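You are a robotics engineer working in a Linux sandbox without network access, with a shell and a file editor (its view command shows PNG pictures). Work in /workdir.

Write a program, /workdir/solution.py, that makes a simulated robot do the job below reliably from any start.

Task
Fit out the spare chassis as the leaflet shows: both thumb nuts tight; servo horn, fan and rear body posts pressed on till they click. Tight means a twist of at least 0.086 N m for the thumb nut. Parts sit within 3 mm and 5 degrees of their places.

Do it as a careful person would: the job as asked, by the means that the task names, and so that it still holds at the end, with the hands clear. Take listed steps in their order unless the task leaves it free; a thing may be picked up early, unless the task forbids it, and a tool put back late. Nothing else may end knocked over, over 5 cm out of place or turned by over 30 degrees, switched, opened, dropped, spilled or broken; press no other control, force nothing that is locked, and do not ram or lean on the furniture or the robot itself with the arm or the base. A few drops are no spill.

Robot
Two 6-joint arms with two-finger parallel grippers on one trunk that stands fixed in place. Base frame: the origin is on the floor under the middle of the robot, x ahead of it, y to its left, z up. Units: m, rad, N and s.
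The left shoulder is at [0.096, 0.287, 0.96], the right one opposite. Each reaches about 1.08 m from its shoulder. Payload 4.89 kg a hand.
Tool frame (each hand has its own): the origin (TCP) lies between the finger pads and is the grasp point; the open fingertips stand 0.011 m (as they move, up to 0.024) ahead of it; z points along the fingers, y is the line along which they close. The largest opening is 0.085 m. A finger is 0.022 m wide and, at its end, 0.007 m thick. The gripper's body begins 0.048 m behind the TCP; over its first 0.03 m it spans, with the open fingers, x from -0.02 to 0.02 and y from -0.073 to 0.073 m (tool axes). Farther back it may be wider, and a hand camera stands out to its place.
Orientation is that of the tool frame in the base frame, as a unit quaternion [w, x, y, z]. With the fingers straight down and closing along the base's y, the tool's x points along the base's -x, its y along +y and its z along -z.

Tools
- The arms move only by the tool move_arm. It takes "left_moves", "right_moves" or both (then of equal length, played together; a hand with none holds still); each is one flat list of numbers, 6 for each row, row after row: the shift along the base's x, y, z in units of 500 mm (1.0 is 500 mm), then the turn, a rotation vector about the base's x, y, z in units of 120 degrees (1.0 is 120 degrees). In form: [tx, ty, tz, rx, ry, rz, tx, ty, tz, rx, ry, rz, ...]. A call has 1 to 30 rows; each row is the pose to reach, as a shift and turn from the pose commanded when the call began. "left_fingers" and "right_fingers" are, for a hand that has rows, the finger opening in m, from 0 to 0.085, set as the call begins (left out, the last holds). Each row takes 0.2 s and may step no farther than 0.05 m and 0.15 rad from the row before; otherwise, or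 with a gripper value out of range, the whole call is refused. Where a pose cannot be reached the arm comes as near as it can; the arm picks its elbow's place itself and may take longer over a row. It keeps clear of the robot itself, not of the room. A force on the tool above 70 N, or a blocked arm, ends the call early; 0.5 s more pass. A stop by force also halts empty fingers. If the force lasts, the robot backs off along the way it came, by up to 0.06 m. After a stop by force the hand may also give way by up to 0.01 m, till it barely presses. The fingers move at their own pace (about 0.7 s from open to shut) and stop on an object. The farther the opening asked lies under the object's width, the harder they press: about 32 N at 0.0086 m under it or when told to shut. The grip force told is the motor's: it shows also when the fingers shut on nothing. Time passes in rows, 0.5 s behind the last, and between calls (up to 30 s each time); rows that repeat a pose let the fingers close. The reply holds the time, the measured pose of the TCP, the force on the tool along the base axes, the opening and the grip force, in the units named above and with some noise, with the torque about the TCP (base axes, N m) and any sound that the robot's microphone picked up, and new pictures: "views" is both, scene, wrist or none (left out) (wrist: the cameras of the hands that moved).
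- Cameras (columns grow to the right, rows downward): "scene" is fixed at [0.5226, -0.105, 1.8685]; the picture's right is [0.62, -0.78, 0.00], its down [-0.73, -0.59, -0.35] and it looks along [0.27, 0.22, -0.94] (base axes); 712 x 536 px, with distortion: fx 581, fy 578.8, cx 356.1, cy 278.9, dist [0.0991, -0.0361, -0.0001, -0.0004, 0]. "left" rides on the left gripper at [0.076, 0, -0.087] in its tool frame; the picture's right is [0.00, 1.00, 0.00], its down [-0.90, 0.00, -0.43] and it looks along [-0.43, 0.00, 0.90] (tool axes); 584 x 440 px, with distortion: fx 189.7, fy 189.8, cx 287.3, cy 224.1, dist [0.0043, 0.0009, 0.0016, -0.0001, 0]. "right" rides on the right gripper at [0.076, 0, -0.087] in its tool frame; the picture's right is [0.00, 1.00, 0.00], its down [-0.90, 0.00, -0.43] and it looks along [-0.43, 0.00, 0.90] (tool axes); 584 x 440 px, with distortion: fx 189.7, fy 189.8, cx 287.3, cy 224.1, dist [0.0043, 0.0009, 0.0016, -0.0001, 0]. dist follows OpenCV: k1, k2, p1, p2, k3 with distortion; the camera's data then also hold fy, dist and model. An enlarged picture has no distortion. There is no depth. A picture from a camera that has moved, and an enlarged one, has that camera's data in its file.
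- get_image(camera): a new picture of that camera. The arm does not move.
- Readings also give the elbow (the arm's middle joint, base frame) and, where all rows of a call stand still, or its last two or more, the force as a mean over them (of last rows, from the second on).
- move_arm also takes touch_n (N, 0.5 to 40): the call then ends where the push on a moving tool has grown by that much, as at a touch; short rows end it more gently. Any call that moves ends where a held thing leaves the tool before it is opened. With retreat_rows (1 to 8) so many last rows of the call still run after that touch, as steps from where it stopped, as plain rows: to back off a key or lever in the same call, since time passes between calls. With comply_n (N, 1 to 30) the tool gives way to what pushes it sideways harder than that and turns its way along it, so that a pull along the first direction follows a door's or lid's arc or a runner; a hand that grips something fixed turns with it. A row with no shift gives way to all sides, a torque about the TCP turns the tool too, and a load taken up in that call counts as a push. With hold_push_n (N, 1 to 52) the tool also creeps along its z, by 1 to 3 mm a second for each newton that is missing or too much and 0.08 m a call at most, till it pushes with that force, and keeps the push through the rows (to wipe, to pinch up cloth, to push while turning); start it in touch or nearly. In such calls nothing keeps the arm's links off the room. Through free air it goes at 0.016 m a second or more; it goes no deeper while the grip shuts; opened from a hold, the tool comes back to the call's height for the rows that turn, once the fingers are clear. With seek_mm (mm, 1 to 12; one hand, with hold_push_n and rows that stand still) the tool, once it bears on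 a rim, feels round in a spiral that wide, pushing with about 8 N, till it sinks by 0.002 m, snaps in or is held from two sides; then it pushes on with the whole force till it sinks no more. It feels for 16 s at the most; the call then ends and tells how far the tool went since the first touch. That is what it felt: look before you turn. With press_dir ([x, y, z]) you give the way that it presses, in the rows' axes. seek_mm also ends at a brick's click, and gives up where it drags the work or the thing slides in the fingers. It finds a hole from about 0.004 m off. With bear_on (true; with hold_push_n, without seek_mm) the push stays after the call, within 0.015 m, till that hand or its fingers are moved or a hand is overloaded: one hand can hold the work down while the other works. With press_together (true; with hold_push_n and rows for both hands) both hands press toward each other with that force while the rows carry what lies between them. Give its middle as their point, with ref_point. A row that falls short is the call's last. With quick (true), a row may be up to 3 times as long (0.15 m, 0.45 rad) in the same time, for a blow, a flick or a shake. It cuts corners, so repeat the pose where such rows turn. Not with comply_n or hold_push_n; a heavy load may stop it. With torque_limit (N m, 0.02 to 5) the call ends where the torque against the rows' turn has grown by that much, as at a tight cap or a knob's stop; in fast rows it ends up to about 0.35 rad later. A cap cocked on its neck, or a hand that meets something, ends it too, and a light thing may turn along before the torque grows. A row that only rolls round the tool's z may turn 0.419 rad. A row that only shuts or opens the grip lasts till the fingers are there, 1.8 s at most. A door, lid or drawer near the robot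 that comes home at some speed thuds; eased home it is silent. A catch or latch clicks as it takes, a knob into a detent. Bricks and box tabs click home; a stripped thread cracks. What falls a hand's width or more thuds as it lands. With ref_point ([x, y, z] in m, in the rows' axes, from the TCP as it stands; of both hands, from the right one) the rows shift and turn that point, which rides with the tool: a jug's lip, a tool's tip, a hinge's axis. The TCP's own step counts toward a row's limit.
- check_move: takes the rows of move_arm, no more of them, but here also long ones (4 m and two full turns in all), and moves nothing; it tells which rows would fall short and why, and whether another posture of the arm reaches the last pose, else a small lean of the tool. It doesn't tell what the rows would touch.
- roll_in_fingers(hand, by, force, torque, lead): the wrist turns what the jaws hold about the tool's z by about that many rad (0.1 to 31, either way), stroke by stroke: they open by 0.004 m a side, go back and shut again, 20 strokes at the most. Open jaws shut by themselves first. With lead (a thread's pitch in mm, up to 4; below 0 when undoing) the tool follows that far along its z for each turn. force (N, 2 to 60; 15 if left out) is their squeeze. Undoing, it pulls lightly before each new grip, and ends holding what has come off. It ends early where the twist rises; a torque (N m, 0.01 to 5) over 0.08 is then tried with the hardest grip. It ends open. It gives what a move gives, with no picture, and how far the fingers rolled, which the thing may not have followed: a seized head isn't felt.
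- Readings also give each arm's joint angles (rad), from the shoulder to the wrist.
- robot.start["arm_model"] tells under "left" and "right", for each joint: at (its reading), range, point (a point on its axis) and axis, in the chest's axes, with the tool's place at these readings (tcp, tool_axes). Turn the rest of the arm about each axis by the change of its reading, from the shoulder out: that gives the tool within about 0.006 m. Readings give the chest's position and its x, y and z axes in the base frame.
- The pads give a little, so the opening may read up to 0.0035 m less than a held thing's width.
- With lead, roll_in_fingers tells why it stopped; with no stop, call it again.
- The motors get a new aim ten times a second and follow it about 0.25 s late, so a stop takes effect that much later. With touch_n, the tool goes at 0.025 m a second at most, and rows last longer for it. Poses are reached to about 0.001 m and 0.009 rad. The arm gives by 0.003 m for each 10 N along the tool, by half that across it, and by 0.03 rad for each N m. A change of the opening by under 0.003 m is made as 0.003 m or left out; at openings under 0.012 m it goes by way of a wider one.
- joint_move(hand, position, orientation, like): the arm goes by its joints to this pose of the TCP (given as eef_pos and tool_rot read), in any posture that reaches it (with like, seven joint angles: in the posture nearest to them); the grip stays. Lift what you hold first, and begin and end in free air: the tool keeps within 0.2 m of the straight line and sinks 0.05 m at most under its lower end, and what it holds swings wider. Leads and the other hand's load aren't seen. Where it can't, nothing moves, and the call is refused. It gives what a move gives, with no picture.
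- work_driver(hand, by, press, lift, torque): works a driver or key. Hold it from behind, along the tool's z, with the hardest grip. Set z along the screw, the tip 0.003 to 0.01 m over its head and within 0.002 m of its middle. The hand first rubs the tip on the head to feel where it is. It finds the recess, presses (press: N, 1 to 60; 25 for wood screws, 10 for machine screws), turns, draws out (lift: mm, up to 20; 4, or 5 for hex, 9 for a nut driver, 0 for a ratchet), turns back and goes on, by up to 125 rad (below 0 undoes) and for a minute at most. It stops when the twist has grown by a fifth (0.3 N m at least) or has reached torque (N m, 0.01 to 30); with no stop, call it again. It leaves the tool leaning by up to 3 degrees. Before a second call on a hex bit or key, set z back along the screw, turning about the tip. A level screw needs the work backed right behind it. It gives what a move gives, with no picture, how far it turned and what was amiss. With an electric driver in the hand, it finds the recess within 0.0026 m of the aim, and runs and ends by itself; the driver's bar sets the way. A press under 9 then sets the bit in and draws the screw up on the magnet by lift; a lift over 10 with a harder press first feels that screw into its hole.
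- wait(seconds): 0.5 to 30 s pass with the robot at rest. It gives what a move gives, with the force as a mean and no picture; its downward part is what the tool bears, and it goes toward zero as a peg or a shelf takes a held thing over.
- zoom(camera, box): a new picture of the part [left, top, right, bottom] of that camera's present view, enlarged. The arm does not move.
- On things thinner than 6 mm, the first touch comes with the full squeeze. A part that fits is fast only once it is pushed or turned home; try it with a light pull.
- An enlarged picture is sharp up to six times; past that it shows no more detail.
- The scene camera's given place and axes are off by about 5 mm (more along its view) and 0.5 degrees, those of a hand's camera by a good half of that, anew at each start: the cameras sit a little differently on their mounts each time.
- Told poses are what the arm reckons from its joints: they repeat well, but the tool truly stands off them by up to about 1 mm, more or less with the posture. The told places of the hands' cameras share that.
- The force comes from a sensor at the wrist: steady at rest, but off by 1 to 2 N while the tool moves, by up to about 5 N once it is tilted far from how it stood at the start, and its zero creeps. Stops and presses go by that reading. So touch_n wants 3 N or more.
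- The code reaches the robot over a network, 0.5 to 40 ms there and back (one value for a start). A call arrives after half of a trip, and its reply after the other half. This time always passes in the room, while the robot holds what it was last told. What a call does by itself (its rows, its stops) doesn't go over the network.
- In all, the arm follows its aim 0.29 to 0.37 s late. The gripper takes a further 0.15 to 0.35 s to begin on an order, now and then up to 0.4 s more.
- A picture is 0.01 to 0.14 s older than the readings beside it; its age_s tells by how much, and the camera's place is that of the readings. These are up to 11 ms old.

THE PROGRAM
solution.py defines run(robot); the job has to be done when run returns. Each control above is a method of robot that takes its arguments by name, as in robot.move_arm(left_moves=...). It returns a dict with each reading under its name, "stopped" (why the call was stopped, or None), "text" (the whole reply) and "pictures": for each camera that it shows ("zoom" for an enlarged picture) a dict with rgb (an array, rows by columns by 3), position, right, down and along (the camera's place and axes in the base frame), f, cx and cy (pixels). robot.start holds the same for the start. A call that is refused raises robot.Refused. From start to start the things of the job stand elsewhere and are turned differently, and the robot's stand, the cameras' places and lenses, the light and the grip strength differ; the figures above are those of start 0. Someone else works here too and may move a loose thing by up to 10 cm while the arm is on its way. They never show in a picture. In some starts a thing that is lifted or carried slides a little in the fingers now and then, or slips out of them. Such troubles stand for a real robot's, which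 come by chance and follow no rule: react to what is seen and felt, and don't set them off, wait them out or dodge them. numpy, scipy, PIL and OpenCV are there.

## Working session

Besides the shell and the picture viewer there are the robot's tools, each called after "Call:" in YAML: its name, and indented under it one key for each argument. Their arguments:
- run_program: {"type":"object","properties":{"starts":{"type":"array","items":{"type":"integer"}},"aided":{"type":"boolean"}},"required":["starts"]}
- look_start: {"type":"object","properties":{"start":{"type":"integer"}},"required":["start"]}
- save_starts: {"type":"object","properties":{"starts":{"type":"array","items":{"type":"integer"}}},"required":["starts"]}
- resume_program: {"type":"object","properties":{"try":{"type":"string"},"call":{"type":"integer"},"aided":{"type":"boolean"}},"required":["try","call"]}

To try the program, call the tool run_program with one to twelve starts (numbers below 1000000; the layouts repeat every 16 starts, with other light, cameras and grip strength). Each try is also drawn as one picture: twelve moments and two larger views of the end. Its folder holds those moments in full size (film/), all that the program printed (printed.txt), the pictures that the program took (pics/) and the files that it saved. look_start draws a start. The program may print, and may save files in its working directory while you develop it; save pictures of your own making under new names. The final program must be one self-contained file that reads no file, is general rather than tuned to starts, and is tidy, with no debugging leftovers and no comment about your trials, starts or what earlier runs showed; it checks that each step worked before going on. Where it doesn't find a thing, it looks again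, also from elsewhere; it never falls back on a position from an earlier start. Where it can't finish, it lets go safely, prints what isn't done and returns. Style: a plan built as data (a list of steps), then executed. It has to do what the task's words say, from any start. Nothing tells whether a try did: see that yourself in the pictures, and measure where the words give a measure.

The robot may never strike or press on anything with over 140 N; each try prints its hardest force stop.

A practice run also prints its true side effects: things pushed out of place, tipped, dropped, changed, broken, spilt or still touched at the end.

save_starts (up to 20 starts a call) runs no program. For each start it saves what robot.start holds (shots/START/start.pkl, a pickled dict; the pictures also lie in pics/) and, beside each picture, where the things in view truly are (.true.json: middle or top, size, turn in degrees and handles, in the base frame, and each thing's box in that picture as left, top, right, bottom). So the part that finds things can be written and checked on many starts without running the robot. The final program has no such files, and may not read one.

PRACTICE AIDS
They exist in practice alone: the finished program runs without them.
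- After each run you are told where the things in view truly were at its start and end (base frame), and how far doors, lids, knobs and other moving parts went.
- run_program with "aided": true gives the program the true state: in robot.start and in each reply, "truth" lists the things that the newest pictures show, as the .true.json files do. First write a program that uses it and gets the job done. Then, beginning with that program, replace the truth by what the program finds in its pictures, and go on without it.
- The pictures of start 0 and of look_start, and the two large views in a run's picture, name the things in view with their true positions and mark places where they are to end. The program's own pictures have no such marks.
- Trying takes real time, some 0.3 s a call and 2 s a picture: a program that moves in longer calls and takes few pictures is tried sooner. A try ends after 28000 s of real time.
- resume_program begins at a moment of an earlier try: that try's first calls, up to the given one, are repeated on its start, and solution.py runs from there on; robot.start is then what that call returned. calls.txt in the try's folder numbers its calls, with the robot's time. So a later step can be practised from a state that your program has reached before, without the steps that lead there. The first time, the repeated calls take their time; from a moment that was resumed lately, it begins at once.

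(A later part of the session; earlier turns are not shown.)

```bash
cd /workdir && cat src/30_view.py src/35_find.py
```

```text
# ---------------------------------------------------------------------------- pictures and edge fits

MAT_RGB = np.array([125.0, 170.0, 160.0])
# Ranges of log brightness, log red over green and log blue over green, with the mat at MAT_RGB.
COLOURS = {
    "mat": (4.1, 5.6, -0.36, -0.19, -0.13, 0.00), "black": (2.4, 4.35, -0.16, 0.14, -0.25, 0.05),
    "carbon": (3.2, 4.9, -0.08, 0.12, -0.24, 0.02), "foam": (3.5, 4.7, -0.15, 0.03, -0.10, 0.02),
    "steel": (4.3, 5.8, -0.09, 0.10, -0.25, -0.02), "white": (4.6, 6.5, -0.08, 0.10, -0.16, 0.06),
    "cream": (4.2, 6.2, -0.04, 0.12, -0.38, -0.15), "gold": (3.5, 6.2, -0.08, 0.28, -1.00, -0.42),
    "yellow": (4.1, 5.6, -0.02, 0.20, -1.90, -0.65), "orange": (4.0, 5.4, 0.35, 0.85, -0.95, -0.35),
    "red": (3.6, 5.3, 0.55, 1.80, -0.28, 0.05), "purple": (3.0, 5.8, 0.25, 1.50, 0.25, 1.50),
    "blue": (2.8, 5.8, -2.80, -0.35, 0.08, 0.90), "green": (3.5, 5.4, -0.95, -0.33, -0.65, -0.25)}
LABELS = {name: label for label, name in enumerate([*COLOURS, "any", "fingers"])}
LABELS["mirror"] = LABELS["any"]
POLISHED = ("gold", "purple", "blue", "steel")


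def mat_colour(rgb, before):
    """The colour of the cutting mat in this picture, which serves as the white balance."""
    pixels = rgb[::4, ::4].reshape(-1, 3) + 1.0
    red, blue = pixels[:, 0] / pixels[:, 1], pixels[:, 2] / pixels[:, 1]
    teal = (red > 0.62) & (red < 0.86) & (blue > 0.76) & (blue < 1.1) & (pixels[:, 1] > 0.5 * before[1])
    return np.median(pixels[teal], axis=0) if teal.mean() > 0.12 else before


class View:
    """A picture of a hand camera, with the camera's calibrated pose."""

    def __init__(self, picture, arm):
        axes, _, back = np.linalg.svd(np.c_[picture["right"], picture["down"], picture["along"]])
        told = make_pose(picture["position"], axes @ back)
        self.rgb, self.focal = picture["rgb"], picture["f"]
        self.centre = np.array([picture["cx"], picture["cy"]])
        self.size = np.array(self.rgb.shape[1::-1])
        self.frame, self.hand = told @ arm.mount_error, told @ inverse(CAMERA)
        self.width = arm.width
        self.mat_rgb = arm.mat_rgb = mat_colour(self.rgb, arm.mat_rgb)

    @property
    def eye(self):
        return self.frame[:3, 3]

    @property
    def fingers(self):
        return finger_model(self.width), self.hand

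    def depth(self, points):
        return (points - self.eye) @ self.frame[:3, 2]

    def project(self, points):
        seen = (points - self.eye) @ self.frame[:3, :3]
        return self.focal * seen[..., :2] / np.maximum(seen[..., 2:], 0.01) + self.centre

    def rays(self, pixels):
        return np.c_[(pixels - self.centre) / self.focal, np.ones(len(pixels))] @ self.frame[:3, :3].T

    def on_plane(self, pixels, height):
        rays = self.rays(pixels)
        return self.eye + rays * (height - self.eye[2]) / np.minimum(rays[:, 2:], -0.05)

    def shows(self, pixels, border=0):
        return ((pixels >= border) & (pixels <= self.size - 1 - border)).all(-1)

    @cached_property
    def contrast(self):
        """The picture in a form that makes more of a change of colour than of a shadow."""
        level = np.log(cv2.GaussianBlur(self.rgb.astype(np.float32), (0, 0), 0.8) + 20)
        return level - 0.6 * level.mean(2, keepdims=True)

    @cached_property
    def colours(self):
        """How well each pixel fits each colour class."""
        smooth = cv2.GaussianBlur(self.rgb.astype(np.float32), (0, 0), 0.8)
        level = np.log(smooth * (MAT_RGB / self.mat_rgb).astype(np.float32) + 12)
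        features = (level.mean(2), level[..., 0] - level[..., 1], level[..., 2] - level[..., 1])
        glare = 0.6 * (smooth[..., :2].min(2) > 240)
        fits = []
        for name, ranges in COLOURS.items():
            miss = sum(((feature - np.clip(feature, low, high)) / softness) ** 2
                       for feature, low, high, softness in zip(features, ranges[::2], ranges[1::2], (0.25, 0.06, 0.07)))
            fits.append(np.maximum(np.exp(-miss), glare) if name in POLISHED else np.exp(-miss))
        return np.array(fits + [np.full(glare.shape, 0.5)] * 2, np.float32)

    def paint(self, labels, model, pose, corner=(0, 0), colour=None):
        """Draws a model's colour classes into a label picture whose top left is at this pixel."""
        from_above = apply(inverse(pose), self.eye)[2] > 0
        for solid in model if from_above else [solid for solid in model[::-1] if not solid.is_mark]:
            ring = cv2.convexHull(((self.project(apply(pose, solid.corners)) - corner) * 16).astype(np.int32))
            cv2.fillConvexPoly(labels, ring, LABELS[colour or solid.colour], shift=4)

    def outline(self, model, pose, others, spacing):
        """Visible points on the outlines of a model, and the outlines' directions there."""
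        eye = apply(inverse(pose), self.eye)
        points, tangents, owners = [], [], []
        for index, solid in enumerate(model):
            if not solid.exact or (solid.is_mark and eye[2] < solid.corners[0, 2] + 0.02):
                continue
            ring = solid.corners[cv2.convexHull(self.project(apply(pose, solid.corners)).astype(np.float32),
                                                returnPoints=False)[:, 0]]
            sides = np.roll(ring, -1, 0) - ring
            ends = np.cumsum(np.linalg.norm(sides, axis=1))
            stations = np.arange(spacing / 2, ends[-1], spacing)
            side = np.searchsorted(ends, stations)
            points.append(ring[side] + sides[side] + unit(sides[side]) * (stations - ends[side])[:, None])
            tangents.append(unit(sides[side]))
            owners.append(np.full(len(side), index))
        points, tangents, owners = map(np.concatenate, (points, tangents, owners))
        placed = apply(pose, points)
        pixels = self.project(placed)
        visible = self.shows(pixels, 6)
        margins = np.array([-0.1 * MM if solid.is_mark else 0.2 * MM for solid in model])[owners]
        for solids, where in [(model, pose)] + others:
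            back = inverse(where)
            for index, solid in enumerate(solids):
                if not solid.has_body:
                    continue
                box = self.project(apply(where, solid.corners))
                near = visible & ((pixels > box.min(0) - 9) & (pixels < box.max(0) + 9)).all(1)
                near &= (owners != index) | (solids is not model)
                if near.any():
                    margin = margins[near, None] if solids is model else 0.5 * MM
                    visible[near] = ~solid.hides(apply(back, placed[near]), apply(back, self.eye), margin)
        return points[visible], tangents[visible]

    def sight(self, model, others=(), spacing=0.8 * MM):
        """This view, and what gives a model's outline in it; other placed models may hide that."""
        return self, lambda pose: self.outline(model, pose, list(others), spacing)

    def edges_on(self, model, pose):
        """Points on a model where this picture shows an edge, and the edges' directions there."""
        smooth = cv2.GaussianBlur(self.contrast, (0, 0), 1.2)
        slopes = np.array([cv2.Sobel(smooth, -1, *order) for order in ((1, 0), (0, 1))])
        slopes = np.take_along_axis(slopes, (slopes ** 2).sum(0).argmax(2)[None, ..., None], 3)[..., 0]
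        rows, columns = np.nonzero(cv2.Canny(*(slopes * 1000).astype(np.int16), 130, 260, L2gradient=True))
        rays = self.rays(np.c_[columns, rows])

        def depths(solids, where, margin):
            eye, local = apply(inverse(where), self.eye), rays @ where[:3, :3]
            return np.min([solid.depths(eye, local, margin) for solid in solids if solid.has_body], 0)

        depth = depths(model, pose, 0.4 * MM)
        chosen = np.flatnonzero(depth + 2 * MM < depths(*self.fingers, 0.5 * MM))
        chosen = chosen[::len(chosen) // 500 + 1]
        points = self.eye + rays[chosen] * depth[chosen, None]
        tangents = unit((slopes[::-1, rows[chosen], columns[chosen]].T * [1, -1]) @ self.frame[:3, :2].T)
        normals, offsets, _ = self.find_edges(points, tangents, 0.5 * MM)
        return apply(inverse(pose), points + normals * offsets[:, None]), tangents @ pose[:3, :3]

    def find_edges(self, points, tangents, reach):
        """For outline points: the direction across, and the offset and strength of the edge found."""
        normals = unit(np.cross(points - self.eye, tangents))
        half_pixel = np.median(self.depth(points)) / self.focal / 2
        offsets = np.arange(-int(reach / half_pixel) - 3, int(reach / half_pixel) + 4) * half_pixel
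        profile = 0
        for slide in (-0.3 * MM, 0, 0.3 * MM):
            pixels = self.project((points + tangents * slide)[:, None] + normals[:, None] * offsets[:, None])
            profile += cv2.remap(self.contrast, pixels.astype(np.float32), None, cv2.INTER_LINEAR,
                                 borderMode=cv2.BORDER_REPLICATE) / 3
        slope = np.linalg.norm(profile[:, 4:] - profile[:, :-4], axis=2)
        before, middle, after = slope[:, :-2], slope[:, 1:-1], slope[:, 2:]
        peak = (middle > before) & (middle >= after)
        offsets = offsets[3:-3] + peak * half_pixel / 2 * (before - after) / np.minimum(before - 2 * middle + after, -1e-6)
        best = np.arange(len(points)), (peak * middle * np.exp(-(1.06 * offsets / reach) ** 2)).argmax(1)
        return normals, offsets[best], (middle * peak)[best]


def fit_edges(sights, pose, slack, reach=2.5 * MM, prior=None, axes=np.eye(3)):
    """Moves a pose until the model's outlines lie on edges.

    slack: how far the pose is expected to be from the prior, along and about the given axes (mm, degrees).
    Gives the pose and the share of the outline that met an edge.
    """
    prior = pose if prior is None else prior
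    frame = np.kron(np.eye(2), axes.T) / (np.array(slack) * np.repeat([MM, DEG], 3))[:, None]
    stiffness = frame.T @ frame
    finest = max(0.5 * MM, 1.6 * min(view.depth(pose[:3, 3]) / view.focal for view, _ in sights))
    for round_, reach in enumerate(np.r_[np.geomspace(max(reach, finest), finest, 6), finest, finest]):
        if round_ in (0, 4):
            outlines = [(view, *outline(pose)) for view, outline in sights]
        found = [(points, *view.find_edges(points, tangents @ pose[:3, :3].T, reach))
                 for view, local, tangents in outlines if len(local) for points in [apply(pose, local)]]
        if not found:
            return pose, 0.0
        points, normals, offsets, strength = map(np.concatenate, zip(*found))
        jacobian = np.c_[normals, np.cross(points - pose[:3, 3], normals)]
        away = np.r_[pose[:3, 3] - prior[:3, 3], turn_vector(pose[:3, :3] @ prior[:3, :3].T)]
        trust, step = np.clip(strength / 0.12, 0, 1) ** 2, np.zeros(6)
        for _ in range(8):
            weights = trust / (1 + ((offsets - jacobian @ step) / (0.3 * reach)) ** 2) / reach ** 2
            step = np.linalg.solve(jacobian.T @ (jacobian * weights[:, None]) + stiffness,
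                                   jacobian.T @ (weights * offsets) - stiffness @ away)
        pose = make_pose(pose[:3, 3] + step[:3], turn(step[3:]) @ pose[:3, :3])
    return pose, np.mean((abs(offsets - jacobian @ step) < 0.6 * finest) & (strength > 0.04))


def mount_error(views):
    """How the camera sits off its told place, from pictures of the finger pads."""
    for view in views:
        view.frame = CAMERA
    pads = make_pose(UP * 0.01)
    sights = [view.sight([Solid(s.colour, s.corners / MM - UP * 10, s.exact) for s in finger_model(view.width)], (), 0.4 * MM)
              for view in views]
    starts = [shifted(pads, CAMERA[:3, :2] @ (np.array(shift) * 3.5 * MM)) for shift in ((0, 0), (1, 0), (-1, 0), (0, 1), (0, -1))]
    fits = [fit_edges(sights, start, (4, 4, 4, 0.5, 0.5, 0.5), 5 * MM, pads) for start in starts]
    found, share = max(fits, key=lambda fit: fit[1])
    return inverse(CAMERA) @ pads @ inverse(found) @ CAMERA, share


# ---------------------------------------------------------------------------- finding things by colour

RING = LABELS["any"]
GOOD_MERIT = 0.85
BACK_OF_TABLE = 0.92


class Evidence:
    """What a view shows that the things already known do not explain."""

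    def __init__(self, view, known, largest=None):
        self.view = view
        labels = np.zeros(view.rgb.shape[:2], np.uint8)
        for model, pose in known:
            view.paint(labels, model, pose)
        view.paint(labels, *view.fingers, colour="fingers")
        explained = np.take_along_axis(view.colours, labels[None], 0)
        self.hidden = self.clutter = labels == LABELS["fingers"]
        if largest:
            self.clutter = self.hidden | self.surroundings((labels == 0) & (explained[0] < 0.5), largest)
        layers = np.r_[view.colours[:RING] - explained, explained - 1, np.ones_like(explained)] * ~self.clutter
        self.layers = np.pad(layers, ((0, 0), (1, 1), (1, 1)))

    def surroundings(self, strange, largest):
        """The pixels off the mat, and those of bulky things at the back of the table."""
        view = self.view
        familiar = cv2.morphologyEx((~strange & ~self.hidden).astype(np.uint8), cv2.MORPH_OPEN, np.ones((9, 9), np.uint8))
        if not familiar.any():
            return strange
        off_mat = cv2.fillConvexPoly(np.ones_like(familiar), cv2.convexHull(cv2.findNonZero(familiar)), 0)
        rows, columns = np.indices(strange.shape).reshape(2, -1)
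        at_back = view.on_plane(np.c_[columns, rows], TABLE)[:, 0].reshape(strange.shape) > BACK_OF_TABLE
        span = int(largest * view.focal / (view.eye[2] - TABLE))
        bulky = cv2.morphologyEx(((strange | self.hidden) & at_back).astype(np.uint8) | off_mat, cv2.MORPH_OPEN,
                                 np.ones((span, span), np.uint8))
        bulky = cv2.dilate(bulky, np.ones((span // 3,) * 2, np.uint8)) & at_back
        return (bulky | cv2.dilate(off_mat, np.ones((9, 9), np.uint8))).astype(bool) & strange

    def template(self, kind, pose):
        """Sample pixels of a model and of a ring round it: class, place from its middle, area of each."""
        middle = apply(pose, kind.middle)
        scale = self.view.focal / max(self.view.depth(middle), 0.05)
        ring = int(np.clip(3 * MM * scale, 2, 12))
        pixels = np.clip(self.view.project(apply(pose, kind.corners)), -self.view.size, 2 * self.view.size)
        corner = pixels.min(0) - ring - 1
        labels = np.zeros((np.ptp(pixels, axis=0)[::-1] + 2 * ring + 3).astype(int), np.uint8)
        self.view.paint(labels, kind.model, pose, corner)
        grown = cv2.dilate(labels, np.ones((2 * ring + 1,) * 2, np.uint8)) > 0
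        stride = int(np.sqrt(grown.sum() / 500)) + 1
        rows, columns = np.nonzero((grown & (labels != RING))[::stride, ::stride])
        classes = labels[rows * stride, columns * stride]
        places = np.c_[columns, rows] * stride + corner - self.view.project(middle)
        return np.where(classes == 0, RING, classes), places, (stride / scale) ** 2

    def sample(self, classes, places, middles):
        pixels = np.clip((self.view.project(middles) + 1.5).astype(np.float32)[:, None] + places.astype(np.float32),
                         0, (self.view.size + 1).astype(np.float32)).astype(np.int32)
        return self.layers[classes, pixels[..., 1], pixels[..., 0]]


def placed(kind, rotation, middle):
    return make_pose(middle - rotation @ kind.middle, rotation)


def best_match(kind, evidence, rotation, middles):
    """The score and pose of the best of these places for the model's middle."""
    total = np.zeros(len(middles))
    pose = placed(kind, rotation, middles.mean(0))
    for item in evidence:
        classes, places, area = item.template(kind, pose)
        total += item.sample(classes, places, middles).sum(1) * area
    return total.max(), placed(kind, rotation, middles[total.argmax()])


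def match_quality(kind, evidence, pose):
    """Near 1 where a model explains its pixels and stands free, near 0 or below where it does not."""
    gain, seen = np.zeros(2), np.zeros(2)
    for item in evidence:
        classes, places, _ = item.template(kind, pose)
        middle, ring = apply(pose, kind.middle)[None], classes == RING
        gain += np.bincount(ring, item.sample(classes, places, middle)[0], 2) / max(len(ring), 1)
        seen += np.bincount(ring, item.sample(RING + 1, places, middle)[0], 2) / max(len(ring), 1)
    return gain / np.maximum(seen, 1e-6) @ [1, 0.7] * min(1.0, seen.sum() / 0.7)


def grid(spans, counts):
    return np.stack(np.meshgrid(*[np.linspace(-span, span, count) for span, count in zip(spans, counts)]), -1).reshape(-1, 3)


def attitudes(kind, tumbled):
    """Rotations worth trying: upright, or else lying any other way."""
    count = 36 if kind.radius > 0.03 else 24
    if not tumbled:
        return turns_about_z(count)[:max(1, count // len(kind.symmetries))]
    sides = turns_about_z(4)[:max(1, 4 // len(kind.symmetries))]
    tilts = (25, 50, 75, 90, 110, 140, 180) if kind.symmetries is ROUND else (25, 55, 90, 115, 150, 180)
    return [yaw @ turn([tilt * DEG, 0, 0]) @ side for tilt in tilts for side in sides for yaw in turns_about_z(count)]


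def scan(kind, evidence, around, radius, rotations, rises):
    """The best few poses with the middle near a place: lying on the table, or so far above the place."""
    step = max(radius / 8, min(kind.size.min() / 6, 4 * MM))
    offsets = grid((radius, radius, 0), (2 * int(radius / step) + 1,) * 2 + (1,)) + around * [1, 1, 0]
    matches = []
    for rotation in rotations:
        lying = TABLE - ((kind.corners - kind.middle) @ rotation[2]).min()
        heights = [lying] + [around[2] + rise for rise in rises if around[2] + rise > lying + 2 * MM]
        matches.append(best_match(kind, evidence, rotation, (offsets[:, None] + np.outer(heights, UP)).reshape(-1, 3)))
    return [pose for _, pose in sorted(matches, key=lambda match: -match[0])[:4]]


def polish(kind, evidence, pose, upright):
    """Climbs to the best match near a pose."""
    for step in (4 * MM, 2 * MM, 1 * MM):
        angle = min(step / kind.radius * 1.5, 15 * DEG)
        turns = [np.eye(3)] + [turn(axis * angle * s) for axis in ([UP] if upright else np.eye(3)) for s in BOTH]
        offsets = grid((step, step, 0), (5, 5, 1)) if upright else grid((step,) * 3, (5, 5, 3))
        for _ in range(8):
            before = pose
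            score, pose = max((best_match(kind, evidence, change @ pose[:3, :3], apply(pose, kind.middle) + offsets)
                               for change in turns), key=lambda match: match[0])
            pose = raised(pose, max(0.0, TABLE - 1.5 * MM - apply(pose, kind.corners)[:, 2].min()))
            if np.less(difference(before, pose), (0.6 * step, 1e-6)).all():
                break
    return score, pose


def key_patches(kind, item):
    """How much of a thing's key colour lies unexplained round each pixel, and the pixels where that peaks."""
    span = max(3, int(kind.size[:2].min() * 0.8 * item.view.focal / (item.view.eye[2] - TABLE)))
    level = cv2.blur(cv2.blur(np.maximum(item.layers[LABELS[kind.key], 1:-1, 1:-1], 0), (span, span)), (span, span))
    peaks = np.argwhere((level == cv2.dilate(level, np.ones((span, span), np.uint8))) & (level > 0.05))
    return level, peaks[np.argsort(-level[tuple(peaks.T)])[:60], ::-1]


def likely_places(kind, evidence, on_table, ground):
    """Where the views agree on a patch of a thing's key colour, with something there for it to lie on."""
    levels, peaks = zip(*[key_patches(kind, item) for item in evidence])
    heights = TABLE + (kind.size.min() / 2 + np.arange(0, 0.08, 0.003) if kind.grips else kind.size[2:] / 2)
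    found = []
    for item, pixels in zip(evidence, peaks):
        for pixel in pixels:
            ray = item.view.on_plane(np.tile(pixel, (len(heights), 1)), heights[:, None])
            hover = ray[:, 2] - ground(ray) - kind.size[2] / 2
            total, count = np.zeros((2, len(ray)))
            for other, level in zip(evidence, levels):
                spots = other.view.project(ray)
                columns, rows = np.clip(spots, 0, other.view.size - 1).astype(int).T
                seen = other.view.shows(spots, -1) & ~other.hidden[rows, columns]
                total, count = total + seen * np.sqrt(abs(level[rows, columns])), count + seen
            score = total / np.maximum(count, 1) - 0.5 * abs(hover) - (hover > 0.012)
            found.append((score.max(), ray[score.argmax()]))
    chosen = []
    for _, place in sorted(found, key=lambda entry: -entry[0]):
        if on_table(place) and all(np.linalg.norm(place - other) > max(0.4 * kind.radius, 0.012) for other in chosen):
            chosen.append(place)
    return chosen


def search(kind, evidence, places, tumbled):
    """The matches for a thing at these places, best first: quality and pose."""
    matches = [(-1.0, None)]
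    for place in places:
        near = [item for item in evidence if item.view.shows(item.view.project(place), -20)]
        rises = np.array([-6, 0, 6] if len(near) > 1 else [0]) * MM if kind.grips else []
        pose = scan(kind, near, place, max(0.55 * kind.radius, 0.012), attitudes(kind, tumbled), rises)[0]
        if match_quality(kind, near, pose) > matches[0][0] - 0.3:
            pose = polish(kind, near, pose, not tumbled)[1]
            matches = sorted(matches + [(match_quality(kind, near, pose), pose)], key=lambda match: -match[0])
    return [match for match in matches if match[0] > 0.05]


def fins_crosswise(views, pose):
    """Whether the speed control's fins run across the x of this pose."""
    along, across = 0.0, 0.0
    for view in views:
        top = apply(pose, grid((11 * MM, 11 * MM, 0), (60, 60, 1)) + UP * 18 * MM).reshape(60, 60, 3)
        patch = cv2.remap(view.contrast.sum(2), view.project(top).astype(np.float32), None, cv2.INTER_LINEAR)
        along, across = along + patch.mean(0).var(), across + patch.mean(1).var()
    return along > across


def refine(kind, evidence, pose, others):
    """Fits a rough pose to the edges; gives a merit of up to about 1, and the pose."""
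    spacing = max(0.6 * MM, kind.radius / 50)
    sights = [item.view.sight(kind.model, others + [item.view.fingers], spacing) for item in evidence]
    starts = [pose]
    if kind is CONTROL and fins_crosswise([item.view for item in evidence], pose):
        starts = [pose @ make_pose(rotation=spin(np.pi / 2))]
    if tilt_of(pose) < 20 * DEG:
        level = placed(kind, swing(starts[0][:3, 2], UP) @ starts[0][:3, :3], apply(pose, kind.middle))
        starts += [level] + [raised(level, TABLE - level[2, 3])] * int(level[2, 3] < TABLE + 4 * MM)
    slacks = ((3, 3, 3, 10, 10, 10), (3, 3, 3, 0.02, 0.02, 10), (3, 3, 0.1, 0.02, 0.02, 10))
    fits = [fit_edges(sights, start, slack) for start, slack in zip(starts, slacks)]
    hardly_tilted = len(fits) > 1 and tilt_of(fits[0][0]) * kind.radius < 0.9 * MM
    bonuses = (-0.15 * hardly_tilted - 0.08 * (tilt_of(pose) > 45 * DEG), 0.03, 0.06)
    return max(((0.6 * (share + bonus) + 0.5 * match_quality(kind, evidence, pose), pose)
                for (pose, share), bonus in zip(fits, bonuses)), key=lambda match: match[0])


def locate(kind, evidence, guess, others, radius):
    """The exact pose of a part that close views show near a guess: merit and pose."""
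    middle, rises = apply(guess, kind.middle), np.array([-7, 0, 7, 14]) * MM
    best = refine(kind, evidence, polish(kind, evidence, guess, False)[1], others)
    for tumbled in (False, True):
        if best[0] < GOOD_MERIT or (kind is SERVO and not tumbled):
            for pose in scan(kind, evidence, middle, radius, attitudes(kind, tumbled), rises)[:4 if tumbled else 2]:
                best = max(best, refine(kind, evidence, polish(kind, evidence, pose, False)[1], others),
                           key=lambda match: match[0])
    return best
```

```bash
cd /workdir && cat dev.py o.py cl.sh ed.py dv.py t8.py
```

```text
# ======== development harness
import pickle, time, traceback, functools, os, io
np.set_printoptions(precision=2, suppress=True, linewidth=200)
_D = dict(n=0, views=0, t0=time.time(), log=None, truth=None)
def LOG(*a):
    if _D['log'] is None: _D['log'] = open('log.txt', 'w')
    _D['log'].write(' '.join(map(str, a)) + '\n'); _D['log'].flush()
def _pp(p): return '%s T%.1f y%.1f' % ((p[:3, 3] * 1000).round(1), tilt_of(p) / DEG, np.arctan2(p[1, 0], p[0, 0]) / DEG)
_call = Arm.call
def _call2(self, control, **a):
    r = _call(self, control, **a); _D['n'] += 1; R = self.readings
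    if control != 'zoom':
        o = ' '.join(str(len(v) // 6) if k.endswith('moves') else '%s=%s' % (k.replace('left_', '').replace('right_', '')[:5], np.round(v, 4).tolist() if not isinstance(v, (str, bool)) else v) for k, v in a.items() if k not in ('hand', 'press_dir'))
        if control != 'wait' or r or R.get('sound'):
            LOG('  #%d %.0fs %s %s -> %s L%.0f F%s Mz%.2f w%.1f g%.0f' % (_D['n'], R['t'], control[:4], o, (self.pose[:3, 3] * 1000).round(1), lean_of(self.pose) / DEG,
                self.force.round(1), R[self.name + '_moment'][2], self.width * 1000, R[self.name + '_grasp_force']), 'TOUCH' if r and 'as much as was asked' in r else r or '',
                ' | '.join(l for l in R['text'].split('\n') if l and not l.startswith(('t:', 'left_', 'right_', 'chest', 'left joints', 'right joints', 'stopped in row'))))
    return r
Arm.call = _call2
_look = Arm.look
def _look2(self, *a, **k):
    v = _look(self, *a, **k); v.index = _D['views']; _D['views'] += 1
    d = dict(v.__dict__); d['rgb'] = cv2.imencode('.png', v.rgb)[1]; d['truth'] = self.readings.get('truth'); d['call'] = _D['n']
    d['things'] = [(t.kind.name, t.pose, t.held, t.step and t.step.name) for t in _D['job'].bench.things]
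    os.makedirs('views', exist_ok=True); pickle.dump(d, open('views/%03d.pkl' % v.index, 'wb'))
    LOG('  view %d zoom %.1f' % (v.index, v.focal / 190))
    return v
Arm.look = _look2
def _show(x):
    if isinstance(x, Thing): return x.kind.name
    if isinstance(x, Step): return x.name
    if isinstance(x, Arm): return x.name
    if isinstance(x, Kind): return x.name
    if isinstance(x, View): return 'v%d' % x.index
    if isinstance(x, Route): return '%s c%.1f lean %.0f/%.0f w%.0f/%.0f/%.0f' % (x.arm.name, x.cost, lean_of(x.source @ x.grasp) / DEG, lean_of(x.target @ x.grasp) / DEG, x.width / MM, x.opening / MM, x.release / MM)
    if isinstance(x, np.ndarray) and x.shape == (4, 4): return _pp(x)
    if isinstance(x, (float, np.floating)): return '%.3g' % x
    if isinstance(x, (bool, np.bool_, int, str)) or x is None: return str(x)
    if isinstance(x, tuple): return ' '.join(map(_show, x))
    return ''
def _trace(f, before=False):
    @functools.wraps(f)
    def g(*a, **k):
        if before: LOG('>', f.__name__, *map(_show, a))
        t = time.process_time()
        try: r = f(*a, **k)
        except Trouble as e:
            LOG('!', f.__name__, e); raise
        if not before or r is not None: LOG('=', f.__name__, *map(_show, a), '->', _show(r), '[%.0fs]' % (time.process_time() - t) if time.process_time() - t > 2 else '')
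        return r
    return g
for _n in [n for n in vars(Job) if callable(getattr(Job, n)) and n not in ('__init__', 'go', 'sight', 'height_left', 'follow_held', 'follow_chassis', 'refit', 'guesses', 'still_held', 'stroke_start', 'views_of', 'let_go', 'park', 'carry', 'learn_held')]:
    setattr(Job, _n, _trace(getattr(Job, _n), True))
Bench.route = _trace(Bench.route); Bench.place_aside = _trace(Bench.place_aside); locate = _trace(locate); mount_error = _trace(mount_error)
_mt = Bench.matches
def _mt2(self, thing, views, tumbled=False):
    t = time.process_time(); r = _mt(self, thing, views, tumbled)
    LOG('  matches', thing.kind.name, 'tumbled' * tumbled, ' | '.join('%.2f %s' % (q, _pp(p)) for q, p in r[:2]), '[%.0fs]' % (time.process_time() - t)); return r
Bench.matches = _mt2
_fe = fit_edges
def fit_edges(sights, pose, *a, **k):
    p, s = _fe(sights, pose, *a, **k)
    import sys
    who = sys._getframe(1).f_code.co_name
    if who not in ('<listcomp>', 'refine', 'mount_error', 'follow_held', '<genexpr>'):
        ax = k.get('axes', np.eye(3))
        L = sys._getframe(1).f_locals; name = (L.get('thing') or L.get('part')).kind.name
        LOG('  fit %s %s share %.2f d%s r%s -> %s' % (who, name, s, ((p - pose)[:3, 3] @ ax * 1000).round(2), (turn_vector(p[:3, :3] @ pose[:3, :3].T) @ ax / DEG).round(2), _pp(p)))
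    _D['shares'].append(s)
    return p, s
_D['shares'] = []
_fh = Job.follow_held
def _fh2(self, view, part):
    _D['shares'] = []
    h = part.held; s = _fh(self, view, part); g = part.held
    LOG('  held %s share %.2f/%.2f d%s r%s' % (part.kind.name, _D['shares'][0], max(_D['shares'][1:]), ((g - h)[:3, 3] * 1000).round(2), (turn_vector(g[:3, :3] @ h[:3, :3].T) / DEG).round(2))); return s
Job.follow_held = _fh2
_cf = Job.confirm
def _cf2(self, part, step, height=0.0):
    _D['shares'] = []
    try: _cf(self, part, step, height)
    finally:
        d, a = part.off_by(raised(self.bench.place_of(step), height)); LOG('  confirmed', step.name, 'shares', np.round(_D['shares'][1:3], 2), 'off %.1f %.1f' % (d / MM, a / DEG))
Job.confirm = _cf2
_hl = Job.height_left
def _hl2(self, *a):
    r = _hl(self, *a)
    if _D.get('left') != round(r * 1000, 1): LOG('  left %.1f' % (r * 1000))
    _D['left'] = round(r * 1000, 1); return r
Job.height_left = _hl2
def _save(job, tag):
    st = dict(n=_D['n'], views=_D['views'], active=job.active and job.active.name, mat=job.bench.mat, clutter=job.bench.clutter,
              job={k: v for k, v in vars(job).items() if k not in ('readings', 'arms', 'bench', 'active')},
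              things=[{k: (v.name if k == 'step' and v else v) for k, v in vars(t).items() if k != 'kind'} for t in job.bench.things],
              arms={n: {k: v for k, v in vars(a).items() if k not in ('robot', 'readings')} for n, a in job.arms.items()},
              readings={k: v for k, v in job.readings.items() if k != 'pictures'})
    os.makedirs('states', exist_ok=True); pickle.dump(st, open('states/%s.pkl' % tag, 'wb')); LOG('STATE', tag, 'call', _D['n'])
def _load(robot, path):
    st = pickle.load(open(path, 'rb')); job = Job(type('R', (), dict(start=dict(st['readings'], pictures={n: d['lens'] for n, d in st['arms'].items()})))); job.__dict__.update(st['job'])
    for n, d in st['arms'].items():
        a = job.arms[n]; a.__dict__.update(d); a.robot = robot
    job.active = job.arms.get(st['active']); job.bench.mat, job.bench.clutter = st['mat'], st['clutter']
    for t, d in zip(job.bench.things, st['things']):
        t.__dict__.update(d); t.step = next((s for s in PLAN if s.name == d['step']), None)
    _D.update(n=st['n'], views=st['views']); return job
_KINDS = {'spare chassis': CHASSIS, 'saddle pack': PACK, 'battery strap': STRAP, 'steering servo': SERVO, 'radio receiver': RECEIVER, 'speed control': CONTROL, 'foam bumper': BUMPER, 'bumper plate': PLATE, 'thumb nut': NUT, 'body post': POST, 'servo horn': HORN, 'cooling fan': FAN}
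def _verdict(truth):
    T = [t for t in truth if t['name'] in _KINDS]
    c = next(t for t in T if t['name'] == 'spare chassis'); R = spin(c['yaw'] * DEG)
    C = make_pose(np.array(c['centre']) * [1, 1, 0] + UP * TABLE + R @ [0.016, 0, 0], R); out = []
    for step in PLAN:
        P = C @ step.place if step.base is CHASSIS else C @ next(s for s in PLAN if s.kind is step.base).place @ step.place
        m = apply(P, step.kind.middle); t = min((t for t in T if _KINDS[t['name']] is step.kind), key=lambda t: np.linalg.norm(t['centre'] - m), default=None)
        if t is None: out.append(step.name + ' ?'); continue
        d = (t['centre'] - m) @ R * 1000; n = len(step.kind.symmetries); a = (t['yaw'] - np.arctan2(P[1, 0], P[0, 0]) / DEG + 180 / n) % (360 / n) - 180 / n
        out.append('%s%s %s y%.0f T%.0f' % ('**' if np.linalg.norm(d) > 2.5 or t['tilt'] > 3 or (n < 9 and abs(a) > 3) else '', step.name.split()[-1], ','.join('%.0f' % x for x in d), a * (n < 9), t['tilt']))
    return '; '.join(out)
RESUME, UNTIL, SKIP = None, 99, ()
def run(robot):
    failed = []
    try:
        if RESUME:
            job = _D['job'] = _load(robot, '/workdir/runs/%s/states/%d.pkl' % RESUME)
        else:
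            job = _D['job'] = Job(robot); job.survey()
        for i, step in enumerate(PLAN):
            if (RESUME[1] if RESUME else 0) <= i < UNTIL and i not in SKIP and len(failed) < 2:
                _save(job, i)
                try: job.carry_out(step)
                except Trouble: failed.append(step.name); job.finish()
        _save(job, min(UNTIL, 14))
        job.finish()
        if job.readings.get('truth') is not None:
            v = _verdict(robot.get_image(camera='scene')['truth']); LOG('VERDICT', v); print(';'.join(x for x in v.split(';') if '**' in x) or 'all in place')
    except Exception:
        LOG(traceback.format_exc()); print(traceback.format_exc()[-150:])
    print('failed', failed, 'real %.0f cpu %.0f robot %.0f calls %d' % (time.time() - _D['t0'], time.process_time(), job.readings['t'], _D['n']))
def print(*a, _p=print):
    LOG('PRINT', *a); _p(*a)
ATTEMPTS = 4
#!/bin/bash
# cl.sh run from to : compact log lines
sed -n "$2,$3p" runs/$1/log.txt | grep -v "^> \(find\|inspect\|let_go\|park\|mount\|put_in\|carry_out\)\|^= inspect\|^! \|^= overview\|${X:-^zzz}" | sed -e 's/  */ /g' -e 's/finge=/f=/' -e "${MZ:-s/ Mz[-0-9.]*//}" -e 's/ move / m/' -e 's/ L0 / /' -e 's/fit refit /~/' -e 's/share //' -e 's/\(steering\|battery\|thumb\|foam\|speed\|body\) //g' | cut -c1-${W:-140}
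def sub(f,a,b):
    f='src/'+[x for x in __import__('os').listdir('src') if x.startswith(str(f))][0]
    s=open(f).read(); assert s.count(a)==1,(f,s.count(a),a); open(f,'w').write(s.replace(a,b))
def between(f,a,b,new):
    f='src/'+[x for x in __import__('os').listdir('src') if x.startswith(str(f))][0]
    s=open(f).read(); assert s.count(a)==1,(f,s.count(a),a); i=s.index(a); j=s.index(b,i+1); open(f,'w').write(s[:i]+new+s[j:])
from core import *
import pickle,json,glob,sys
from PIL import Image
from mont import mont
np.set_printoptions(precision=3,suppress=True,linewidth=200)
def loadv(run):
    out=[]
    for d in pickle.load(open(run+'/log.pkl','rb')):
        v=View.__new__(View);v.__dict__.update(d);v.mat_rgb=d.get("mat_rgb",mat_colour(v.rgb,MAT_RGB/2));out.append(v)
    return out
def gam(im,g=.7): return (255*(im/255.)**g).astype(np.uint8)
def truth(s): return json.load(open(f'shots/{s%16}/pics/000_scene.true.json'))['things']
def draw(v,items,scale=1.5,crop=False):
    im=cv2.resize(gam(v.rgb),None,fx=scale,fy=scale,interpolation=cv2.INTER_CUBIC);Q=[]
    for model,pose in items:
        p,t=v.outline(model,pose,[],max(.0008,3*v.depth(pose[:3,3])/v.focal/scale));q=(v.project(apply(pose,p))+.5)*scale-.5;Q.append(q)
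        for u in q: cv2.circle(im,tuple((u*16).astype(int)),12,(255,0,255),-1,cv2.LINE_AA,4)
    if crop and len(Q[0]):
        lo=np.maximum(Q[0].min(0)-30,0).astype(int);hi=(Q[0].max(0)+30).astype(int);im=im[lo[1]:hi[1],lo[0]:hi[0]]
    return Image.fromarray(im)
KINDS={'spare chassis':CHASSIS,'saddle pack':PACK,'battery strap':STRAP,'steering servo':SERVO,'radio receiver':RECEIVER,'speed control':CONTROL,'foam bumper':BUMPER,'bumper plate':PLATE,'thumb nut':NUT,'body post':POST,'servo horn':HORN,'cooling fan':FAN}
def true_poses(s,T=None):
    out=[];T=T or truth(s);ys=[t for t in truth(s) if 'post' in t['name']][0]['centre'][1]
    out+=[(WIDE_STAND,make_pose((.82,ys+.0195,.74)),0),(NARROW_STAND,make_pose((.8,ys+.53,.74)),0)]
    for t in T:
        k=KINDS[t['name']];R=spin(t['yaw']*DEG);c=np.array(t['centre'])-R@k.middle
        if abs(c[2]-.74)<.0012 or k is CHASSIS: c[2]=.74
        out.append((k,make_pose(c,R),t['tilt']))
    return out
def err(k,p,q):
    a=min(difference(p,q@make_pose(rotation=S))[1] for S in k.symmetries)
    return np.linalg.norm(apply(p,k.middle)-apply(q,k.middle))*1000,a/DEG
BY={k.name:k for k in (CHASSIS,WIDE_STAND,NARROW_STAND,SERVO,HORN,CONTROL,RECEIVER,FAN,PACK,STRAP,NUT,BUMPER,PLATE,POST)}
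def V(run,i):
    d=pickle.load(open(f'runs/{run}/views/{i:03d}.pkl','rb'));v=View.__new__(View);v.__dict__.update(d);v.rgb=cv2.imdecode(d['rgb'],1);return v
def nxt(run,i,name):
    """poses of things as the following view remembers them"""
    try: w=V(run,i+1)
    except Exception: w=V(run,i)
    return [(BY[n].model,p) for n,p,h,s in w.things if name in n and p is not None]
from dv import *
import time
S0=pickle.load(open('shots/0/start.pkl','rb'));A=[Arm(None,h,dict(S0)) for h in('left','right')]
for s in map(int,sys.argv[1:]):
    B=Bench();B.mat=np.float32([[.58,-.6],[1.2,-.6],[1.2,.8],[.58,.8]])[:,None];B.clutter[84:]=1.09
    for k,p,t in true_poses(s):
        th=next(x for x in B.things if x.kind is k and x.pose is None);th.pose=p
        if t>20: th.pose=placed(k,p[:3,:3]@turn([t*DEG,0,0]),apply(p,k.middle))
    o=''
    for st in PLAN:
        t0=time.time();part=next(x for x in B.things if x.kind is st.kind and not x.step);o+=' '+st.name.split()[-1][:4]+':'
        for k in range(3):
            r,fin=B.route(A,part,st)
            if not r: o+='NONE';break
            o+='%s%.0f/%.0f(%.1f)'%(r.arm.name[0],lean_of(r.source@r.grasp)/DEG,lean_of(r.target@r.grasp)/DEG,r.cost);part.pose=r.target
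            if fin: break
            if tilt_of(r.target)<.6: part.pose=make_pose(np.r_[r.target[:2,3],TABLE],swing(r.target[:3,2],UP)@r.target[:3,:3])
        if time.time()-t0>8: o+='[%.0fs]'%(time.time()-t0)
        part.step=st;part.pose=B.place_of(st)
    print(s,o,flush=True)
```

```bash
cd /workdir && for s in 0 1 3 8 9 15; do echo "== $s"; a=$(grep -n "STATE 1 " runs/026_start$s/log.txt | cut -d: -f1); b=$(grep -n "STATE 2 " runs/026_start$s/log.txt | cut -d: -f1); sed -n "$a,${b}p" runs/026_start$s/log.txt | grep -A0 "route\|hold_\|touch\|held\|PRINT\|left [-0-9]" | sed -e 's/  */ /g' -e 's/finge=/f=/' -e 's/ Mz[-0-9.]*//' -e 's/ move / m/' -e 's/servo horn//g' | cut -c1-120 | head -${N:-22}; done
```

```text
== 0
= route   -> left c1.1 lean 0/0 w15/27/23 True [2s]
--
 #64 124s m7 touch=4 -> [758.1 459.8 783.6] L0 F[-0.2 -0.1 0.3] w26.8 g0 
--
 fit learn_held  share 0.88 d[-0.39 0.03 -0.02] r[0. 0.02 0.15] -> [754. 459.4 756.6] T0.1 y-89.6
--
 held  share 0.90/0.94 d[0.02 0.02 0.05] r[-0. 0.11 0.02]
--
 held  share 0.89/0.92 d[ 0.01 -0.08 0.03] r[-0. 0.13 -0.07]
--
 left 11.3
 #76 138s m5 touch=4.0 -> [745.4 275.5 808. ] L0 F[-0.3 0. 1.1] w14.8 g32 TOUCH 
 #77 139s m4 hold_=10 -> [745.4 275.2 807.7] L1 F[-0.7 1.3 8.5] w14.8 g32 
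 #78 141s m4 hold_=16 -> [745.8 275.2 807.5] L1 F[-3.5 0.3 15.2] w14.8 g32 
 #79 142s m4 hold_=22 -> [745.5 275.4 806.5] L1 F[-5.1 1.4 21.3] w14.8 g32 heard: snap
== 1
= route   -> left c1.5 lean 0/0 w15/27/23 True [2s]
--
 #64 121s m7 touch=4 -> [758. 510.4 784.3] L0 F[ 0.3 -0.4 -0.6] w27.2 g0 
--
 fit learn_held  share 0.96 d[ 0.24 -0.11 0.03] r[-0.01 -0. -0.1 ] -> [753.5 510.5 757. ] T0.5 y-89.9
--
 held  share 0.88/0.89 d[0.02 0.02 0.02] r[-0.01 0.04 0.11]
--
 held  share 0.84/0.89 d[ 0.02 -0.06 0.01] r[-0.01 0.06 -0.1 ]
--
 left 11.4
 #77 140s m5 touch=4.0 -> [701.5 196.7 810.8] L0 F[ 0.7 -0.2 0. ] w14.8 g41 TOUCH 
 #78 141s m4 hold_=10 -> [701.7 196.7 808.5] L0 F[ 0.6 -1.5 10.9] w14.8 g41 
 #79 142s m4 hold_=16 -> [701.8 197. 807.4] L0 F[-1.2 1.5 13.8] w14.8 g41 heard: snap
== 3
= route   -> left c1.2 lean 0/0 w15/27/19 True [2s]
--
 #64 121s m7 touch=4 -> [756.9 509.5 781.9] L0 F[-0.4 -0.2 1. ] w27.5 g0 
--
 fit learn_held  share 0.95 d[0.05 0.08 0. ] r[ 0. -0. 0.1] -> [752.1 509.6 756.3] T0.1 y-90.1
--
 held  share 0.90/0.90 d[0.01 0.03 0.05] r[-0. 0.09 0.07]
--
 held  share 0.93/0.91 d[ 0.07 -0.05 0.04] r[ 0.01 0.16 -0.07]
--
 left 11.1
 #76 136s m5 touch=4.0 -> [872.3 335.5 805.7] L0 F[-0.3 -0.5 1.3] w14.7 g34 TOUCH 
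 #77 137s m4 hold_=10 -> [872.8 335.5 805.5] L0 F[-1.7 -0.3 9.4] w14.7 g35 
 #78 139s m4 hold_=16 -> [873.2 335.5 805.3] L1 F[-2. -1.2 15. ] w14.7 g35 
 #79 140s m4 hold_=22 -> [873.5 335.3 801.7] L1 F[-1.8 -1. 17.8] w14.7 g35 heard: snap
== 8
= route   -> left c1.1 lean 0/0 w15/27/23 True [2s]
--
 #62 119s m7 touch=4 -> [758.6 310.4 782.3] L0 F[ 0. 0.2 -0.1] w26.6 g0 
--
 fit learn_held  share 0.92 d[-0.27 -0.06 -0.02] r[-0. -0. -0.02] -> [755. 310.4 755.5] T0.0 y-90.0
--
 held  share 0.98/0.98 d[-0.02 0.02 0.05] r[ 0. 0.08 -0. ]
--
 held  share 0.97/0.97 d[ 0.04 -0.05 0.05] r[ 0.01 0.12 -0.02]
--
 left 11.3
 #74 135s m5 touch=4.0 -> [778.6 123.5 806.4] L1 F[-0.4 -0.2 0.7] w14.8 g36 TOUCH 
 #75 136s m4 hold_=10 -> [778.9 123.2 806.2] L1 F[-0.9 1. 9.5] w14.8 g36 
 #76 138s m4 hold_=16 -> [779.4 122.8 805.7] L1 F[-2.5 1.8 16.7] w14.8 g36 
 #77 139s m4 hold_=22 -> [779.7 123. 801.9] L1 F[-0.9 0.6 16.4] w14.8 g35 
 #78 140s m4 hold_=30 -> [779.7 122.9 801.6] L1 F[-5.1 1.8 30.3] w14.8 g36 
--
 left -4.2
--
 held  share 0.39/0.98 d[ 0.44 0.08 -4.34] r[-0.02 1.08 0.82]
--
PRINT At the : the fingers have no room as they now hold the .
== 9
= route   -> left c1.2 lean 0/0 w15/27/19 True [2s]
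--
 #63 119s m8 touch=4 -> [759. 409.8 783.1] L0 F[ 0.5 -1.1 0.2] w27.5 g0 
--
 fit learn_held  share 0.92 d[ 0.07 -0.04 -0. ] r[-0. -0.02 -0.03] -> [755.3 409.8 756.8] T0.1 y-89.9
--
 held  share 0.93/0.94 d[-0.03 0.03 0.04] r[-0.01 0.07 0.02]
--
 held  share 0.94/0.94 d[ 0.04 -0.04 0.03] r[ 0.01 0.08 -0.09]
--
 left 11.5
 #75 135s m5 touch=4.0 -> [863.6 236.8 809.6] L0 F[ 0.6 -0.9 0.2] w14.7 g27 TOUCH 
 #76 137s m4 hold_=10 -> [863.7 236.8 806.7] L0 F[-0.2 -1.2 8. ] w14.7 g27 
 #77 138s m4 hold_=16 -> [864. 236.8 804.6] L0 F[ 0.3 -0.7 13.9] w14.7 g27 
 #78 140s m4 hold_=22 -> [863.9 236.3 801.4] L0 F[-1.1 0.2 20.5] w14.7 g27 
 #79 141s m4 hold_=30 -> [863.9 236.4 801.3] L0 F[-3.6 1. 29.4] w14.7 g27 
--
 left -5.3
--
 held  share 0.55/0.93 d[ 0.34 0.11 -5.36] r[-0.03 0.74 0.73]
--
PRINT At the : the fingers have no room as they now hold the .
== 15
= route   -> left c1.3 lean 0/0 w15/27/23 True 
--
 #130 266s m7 touch=4 -> [758.8 309.4 783.2] L0 F[-0.2 0.7 0.6] w27.2 g0 
--
 fit learn_held  share 0.88 d[ 0.01 -0.09 0. ] r[-0. 0. -0.09] -> [754.9 309.5 755.8] T0.5 y-89.9
--
 held  share 0.95/0.98 d[ 0.24 0.02 -0.05] r[ 0. -0.38 0.01]
--
 held  share 0.96/0.97 d[ 0.02 -0.05 -0.07] r[ 0.01 -0.3 -0.16]
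--
 left 11.2
 #142 280s m5 touch=4.0 -> [842.4 125.1 807.3] L1 F[0. 0.3 1. ] w14.8 g27 TOUCH 
 #143 281s m4 hold_=10 -> [842.8 125.2 806.9] L1 F[-0.9 -0.7 11.1] w14.8 g27 
 #144 283s m4 hold_=16 -> [843.2 125.3 805.8] L1 F[-0.2 0.4 14.3] w14.8 g27 
 #145 284s m4 hold_=22 -> [843.3 125.5 801. ] L0 F[-1.3 0.4 19.1] w14.8 g27 
 #146 286s m4 hold_=30 -> [843.3 125.4 801. ] L0 F[-5.2 1.6 30.5] w14.8 g27 
--
 left -6.0
--
 held  share 0.40/0.99 d[ 0.04 0. -5.82] r[ 0.02 0.63 -0.51]
--
PRINT At the : the fingers have no room as they now hold the .
```

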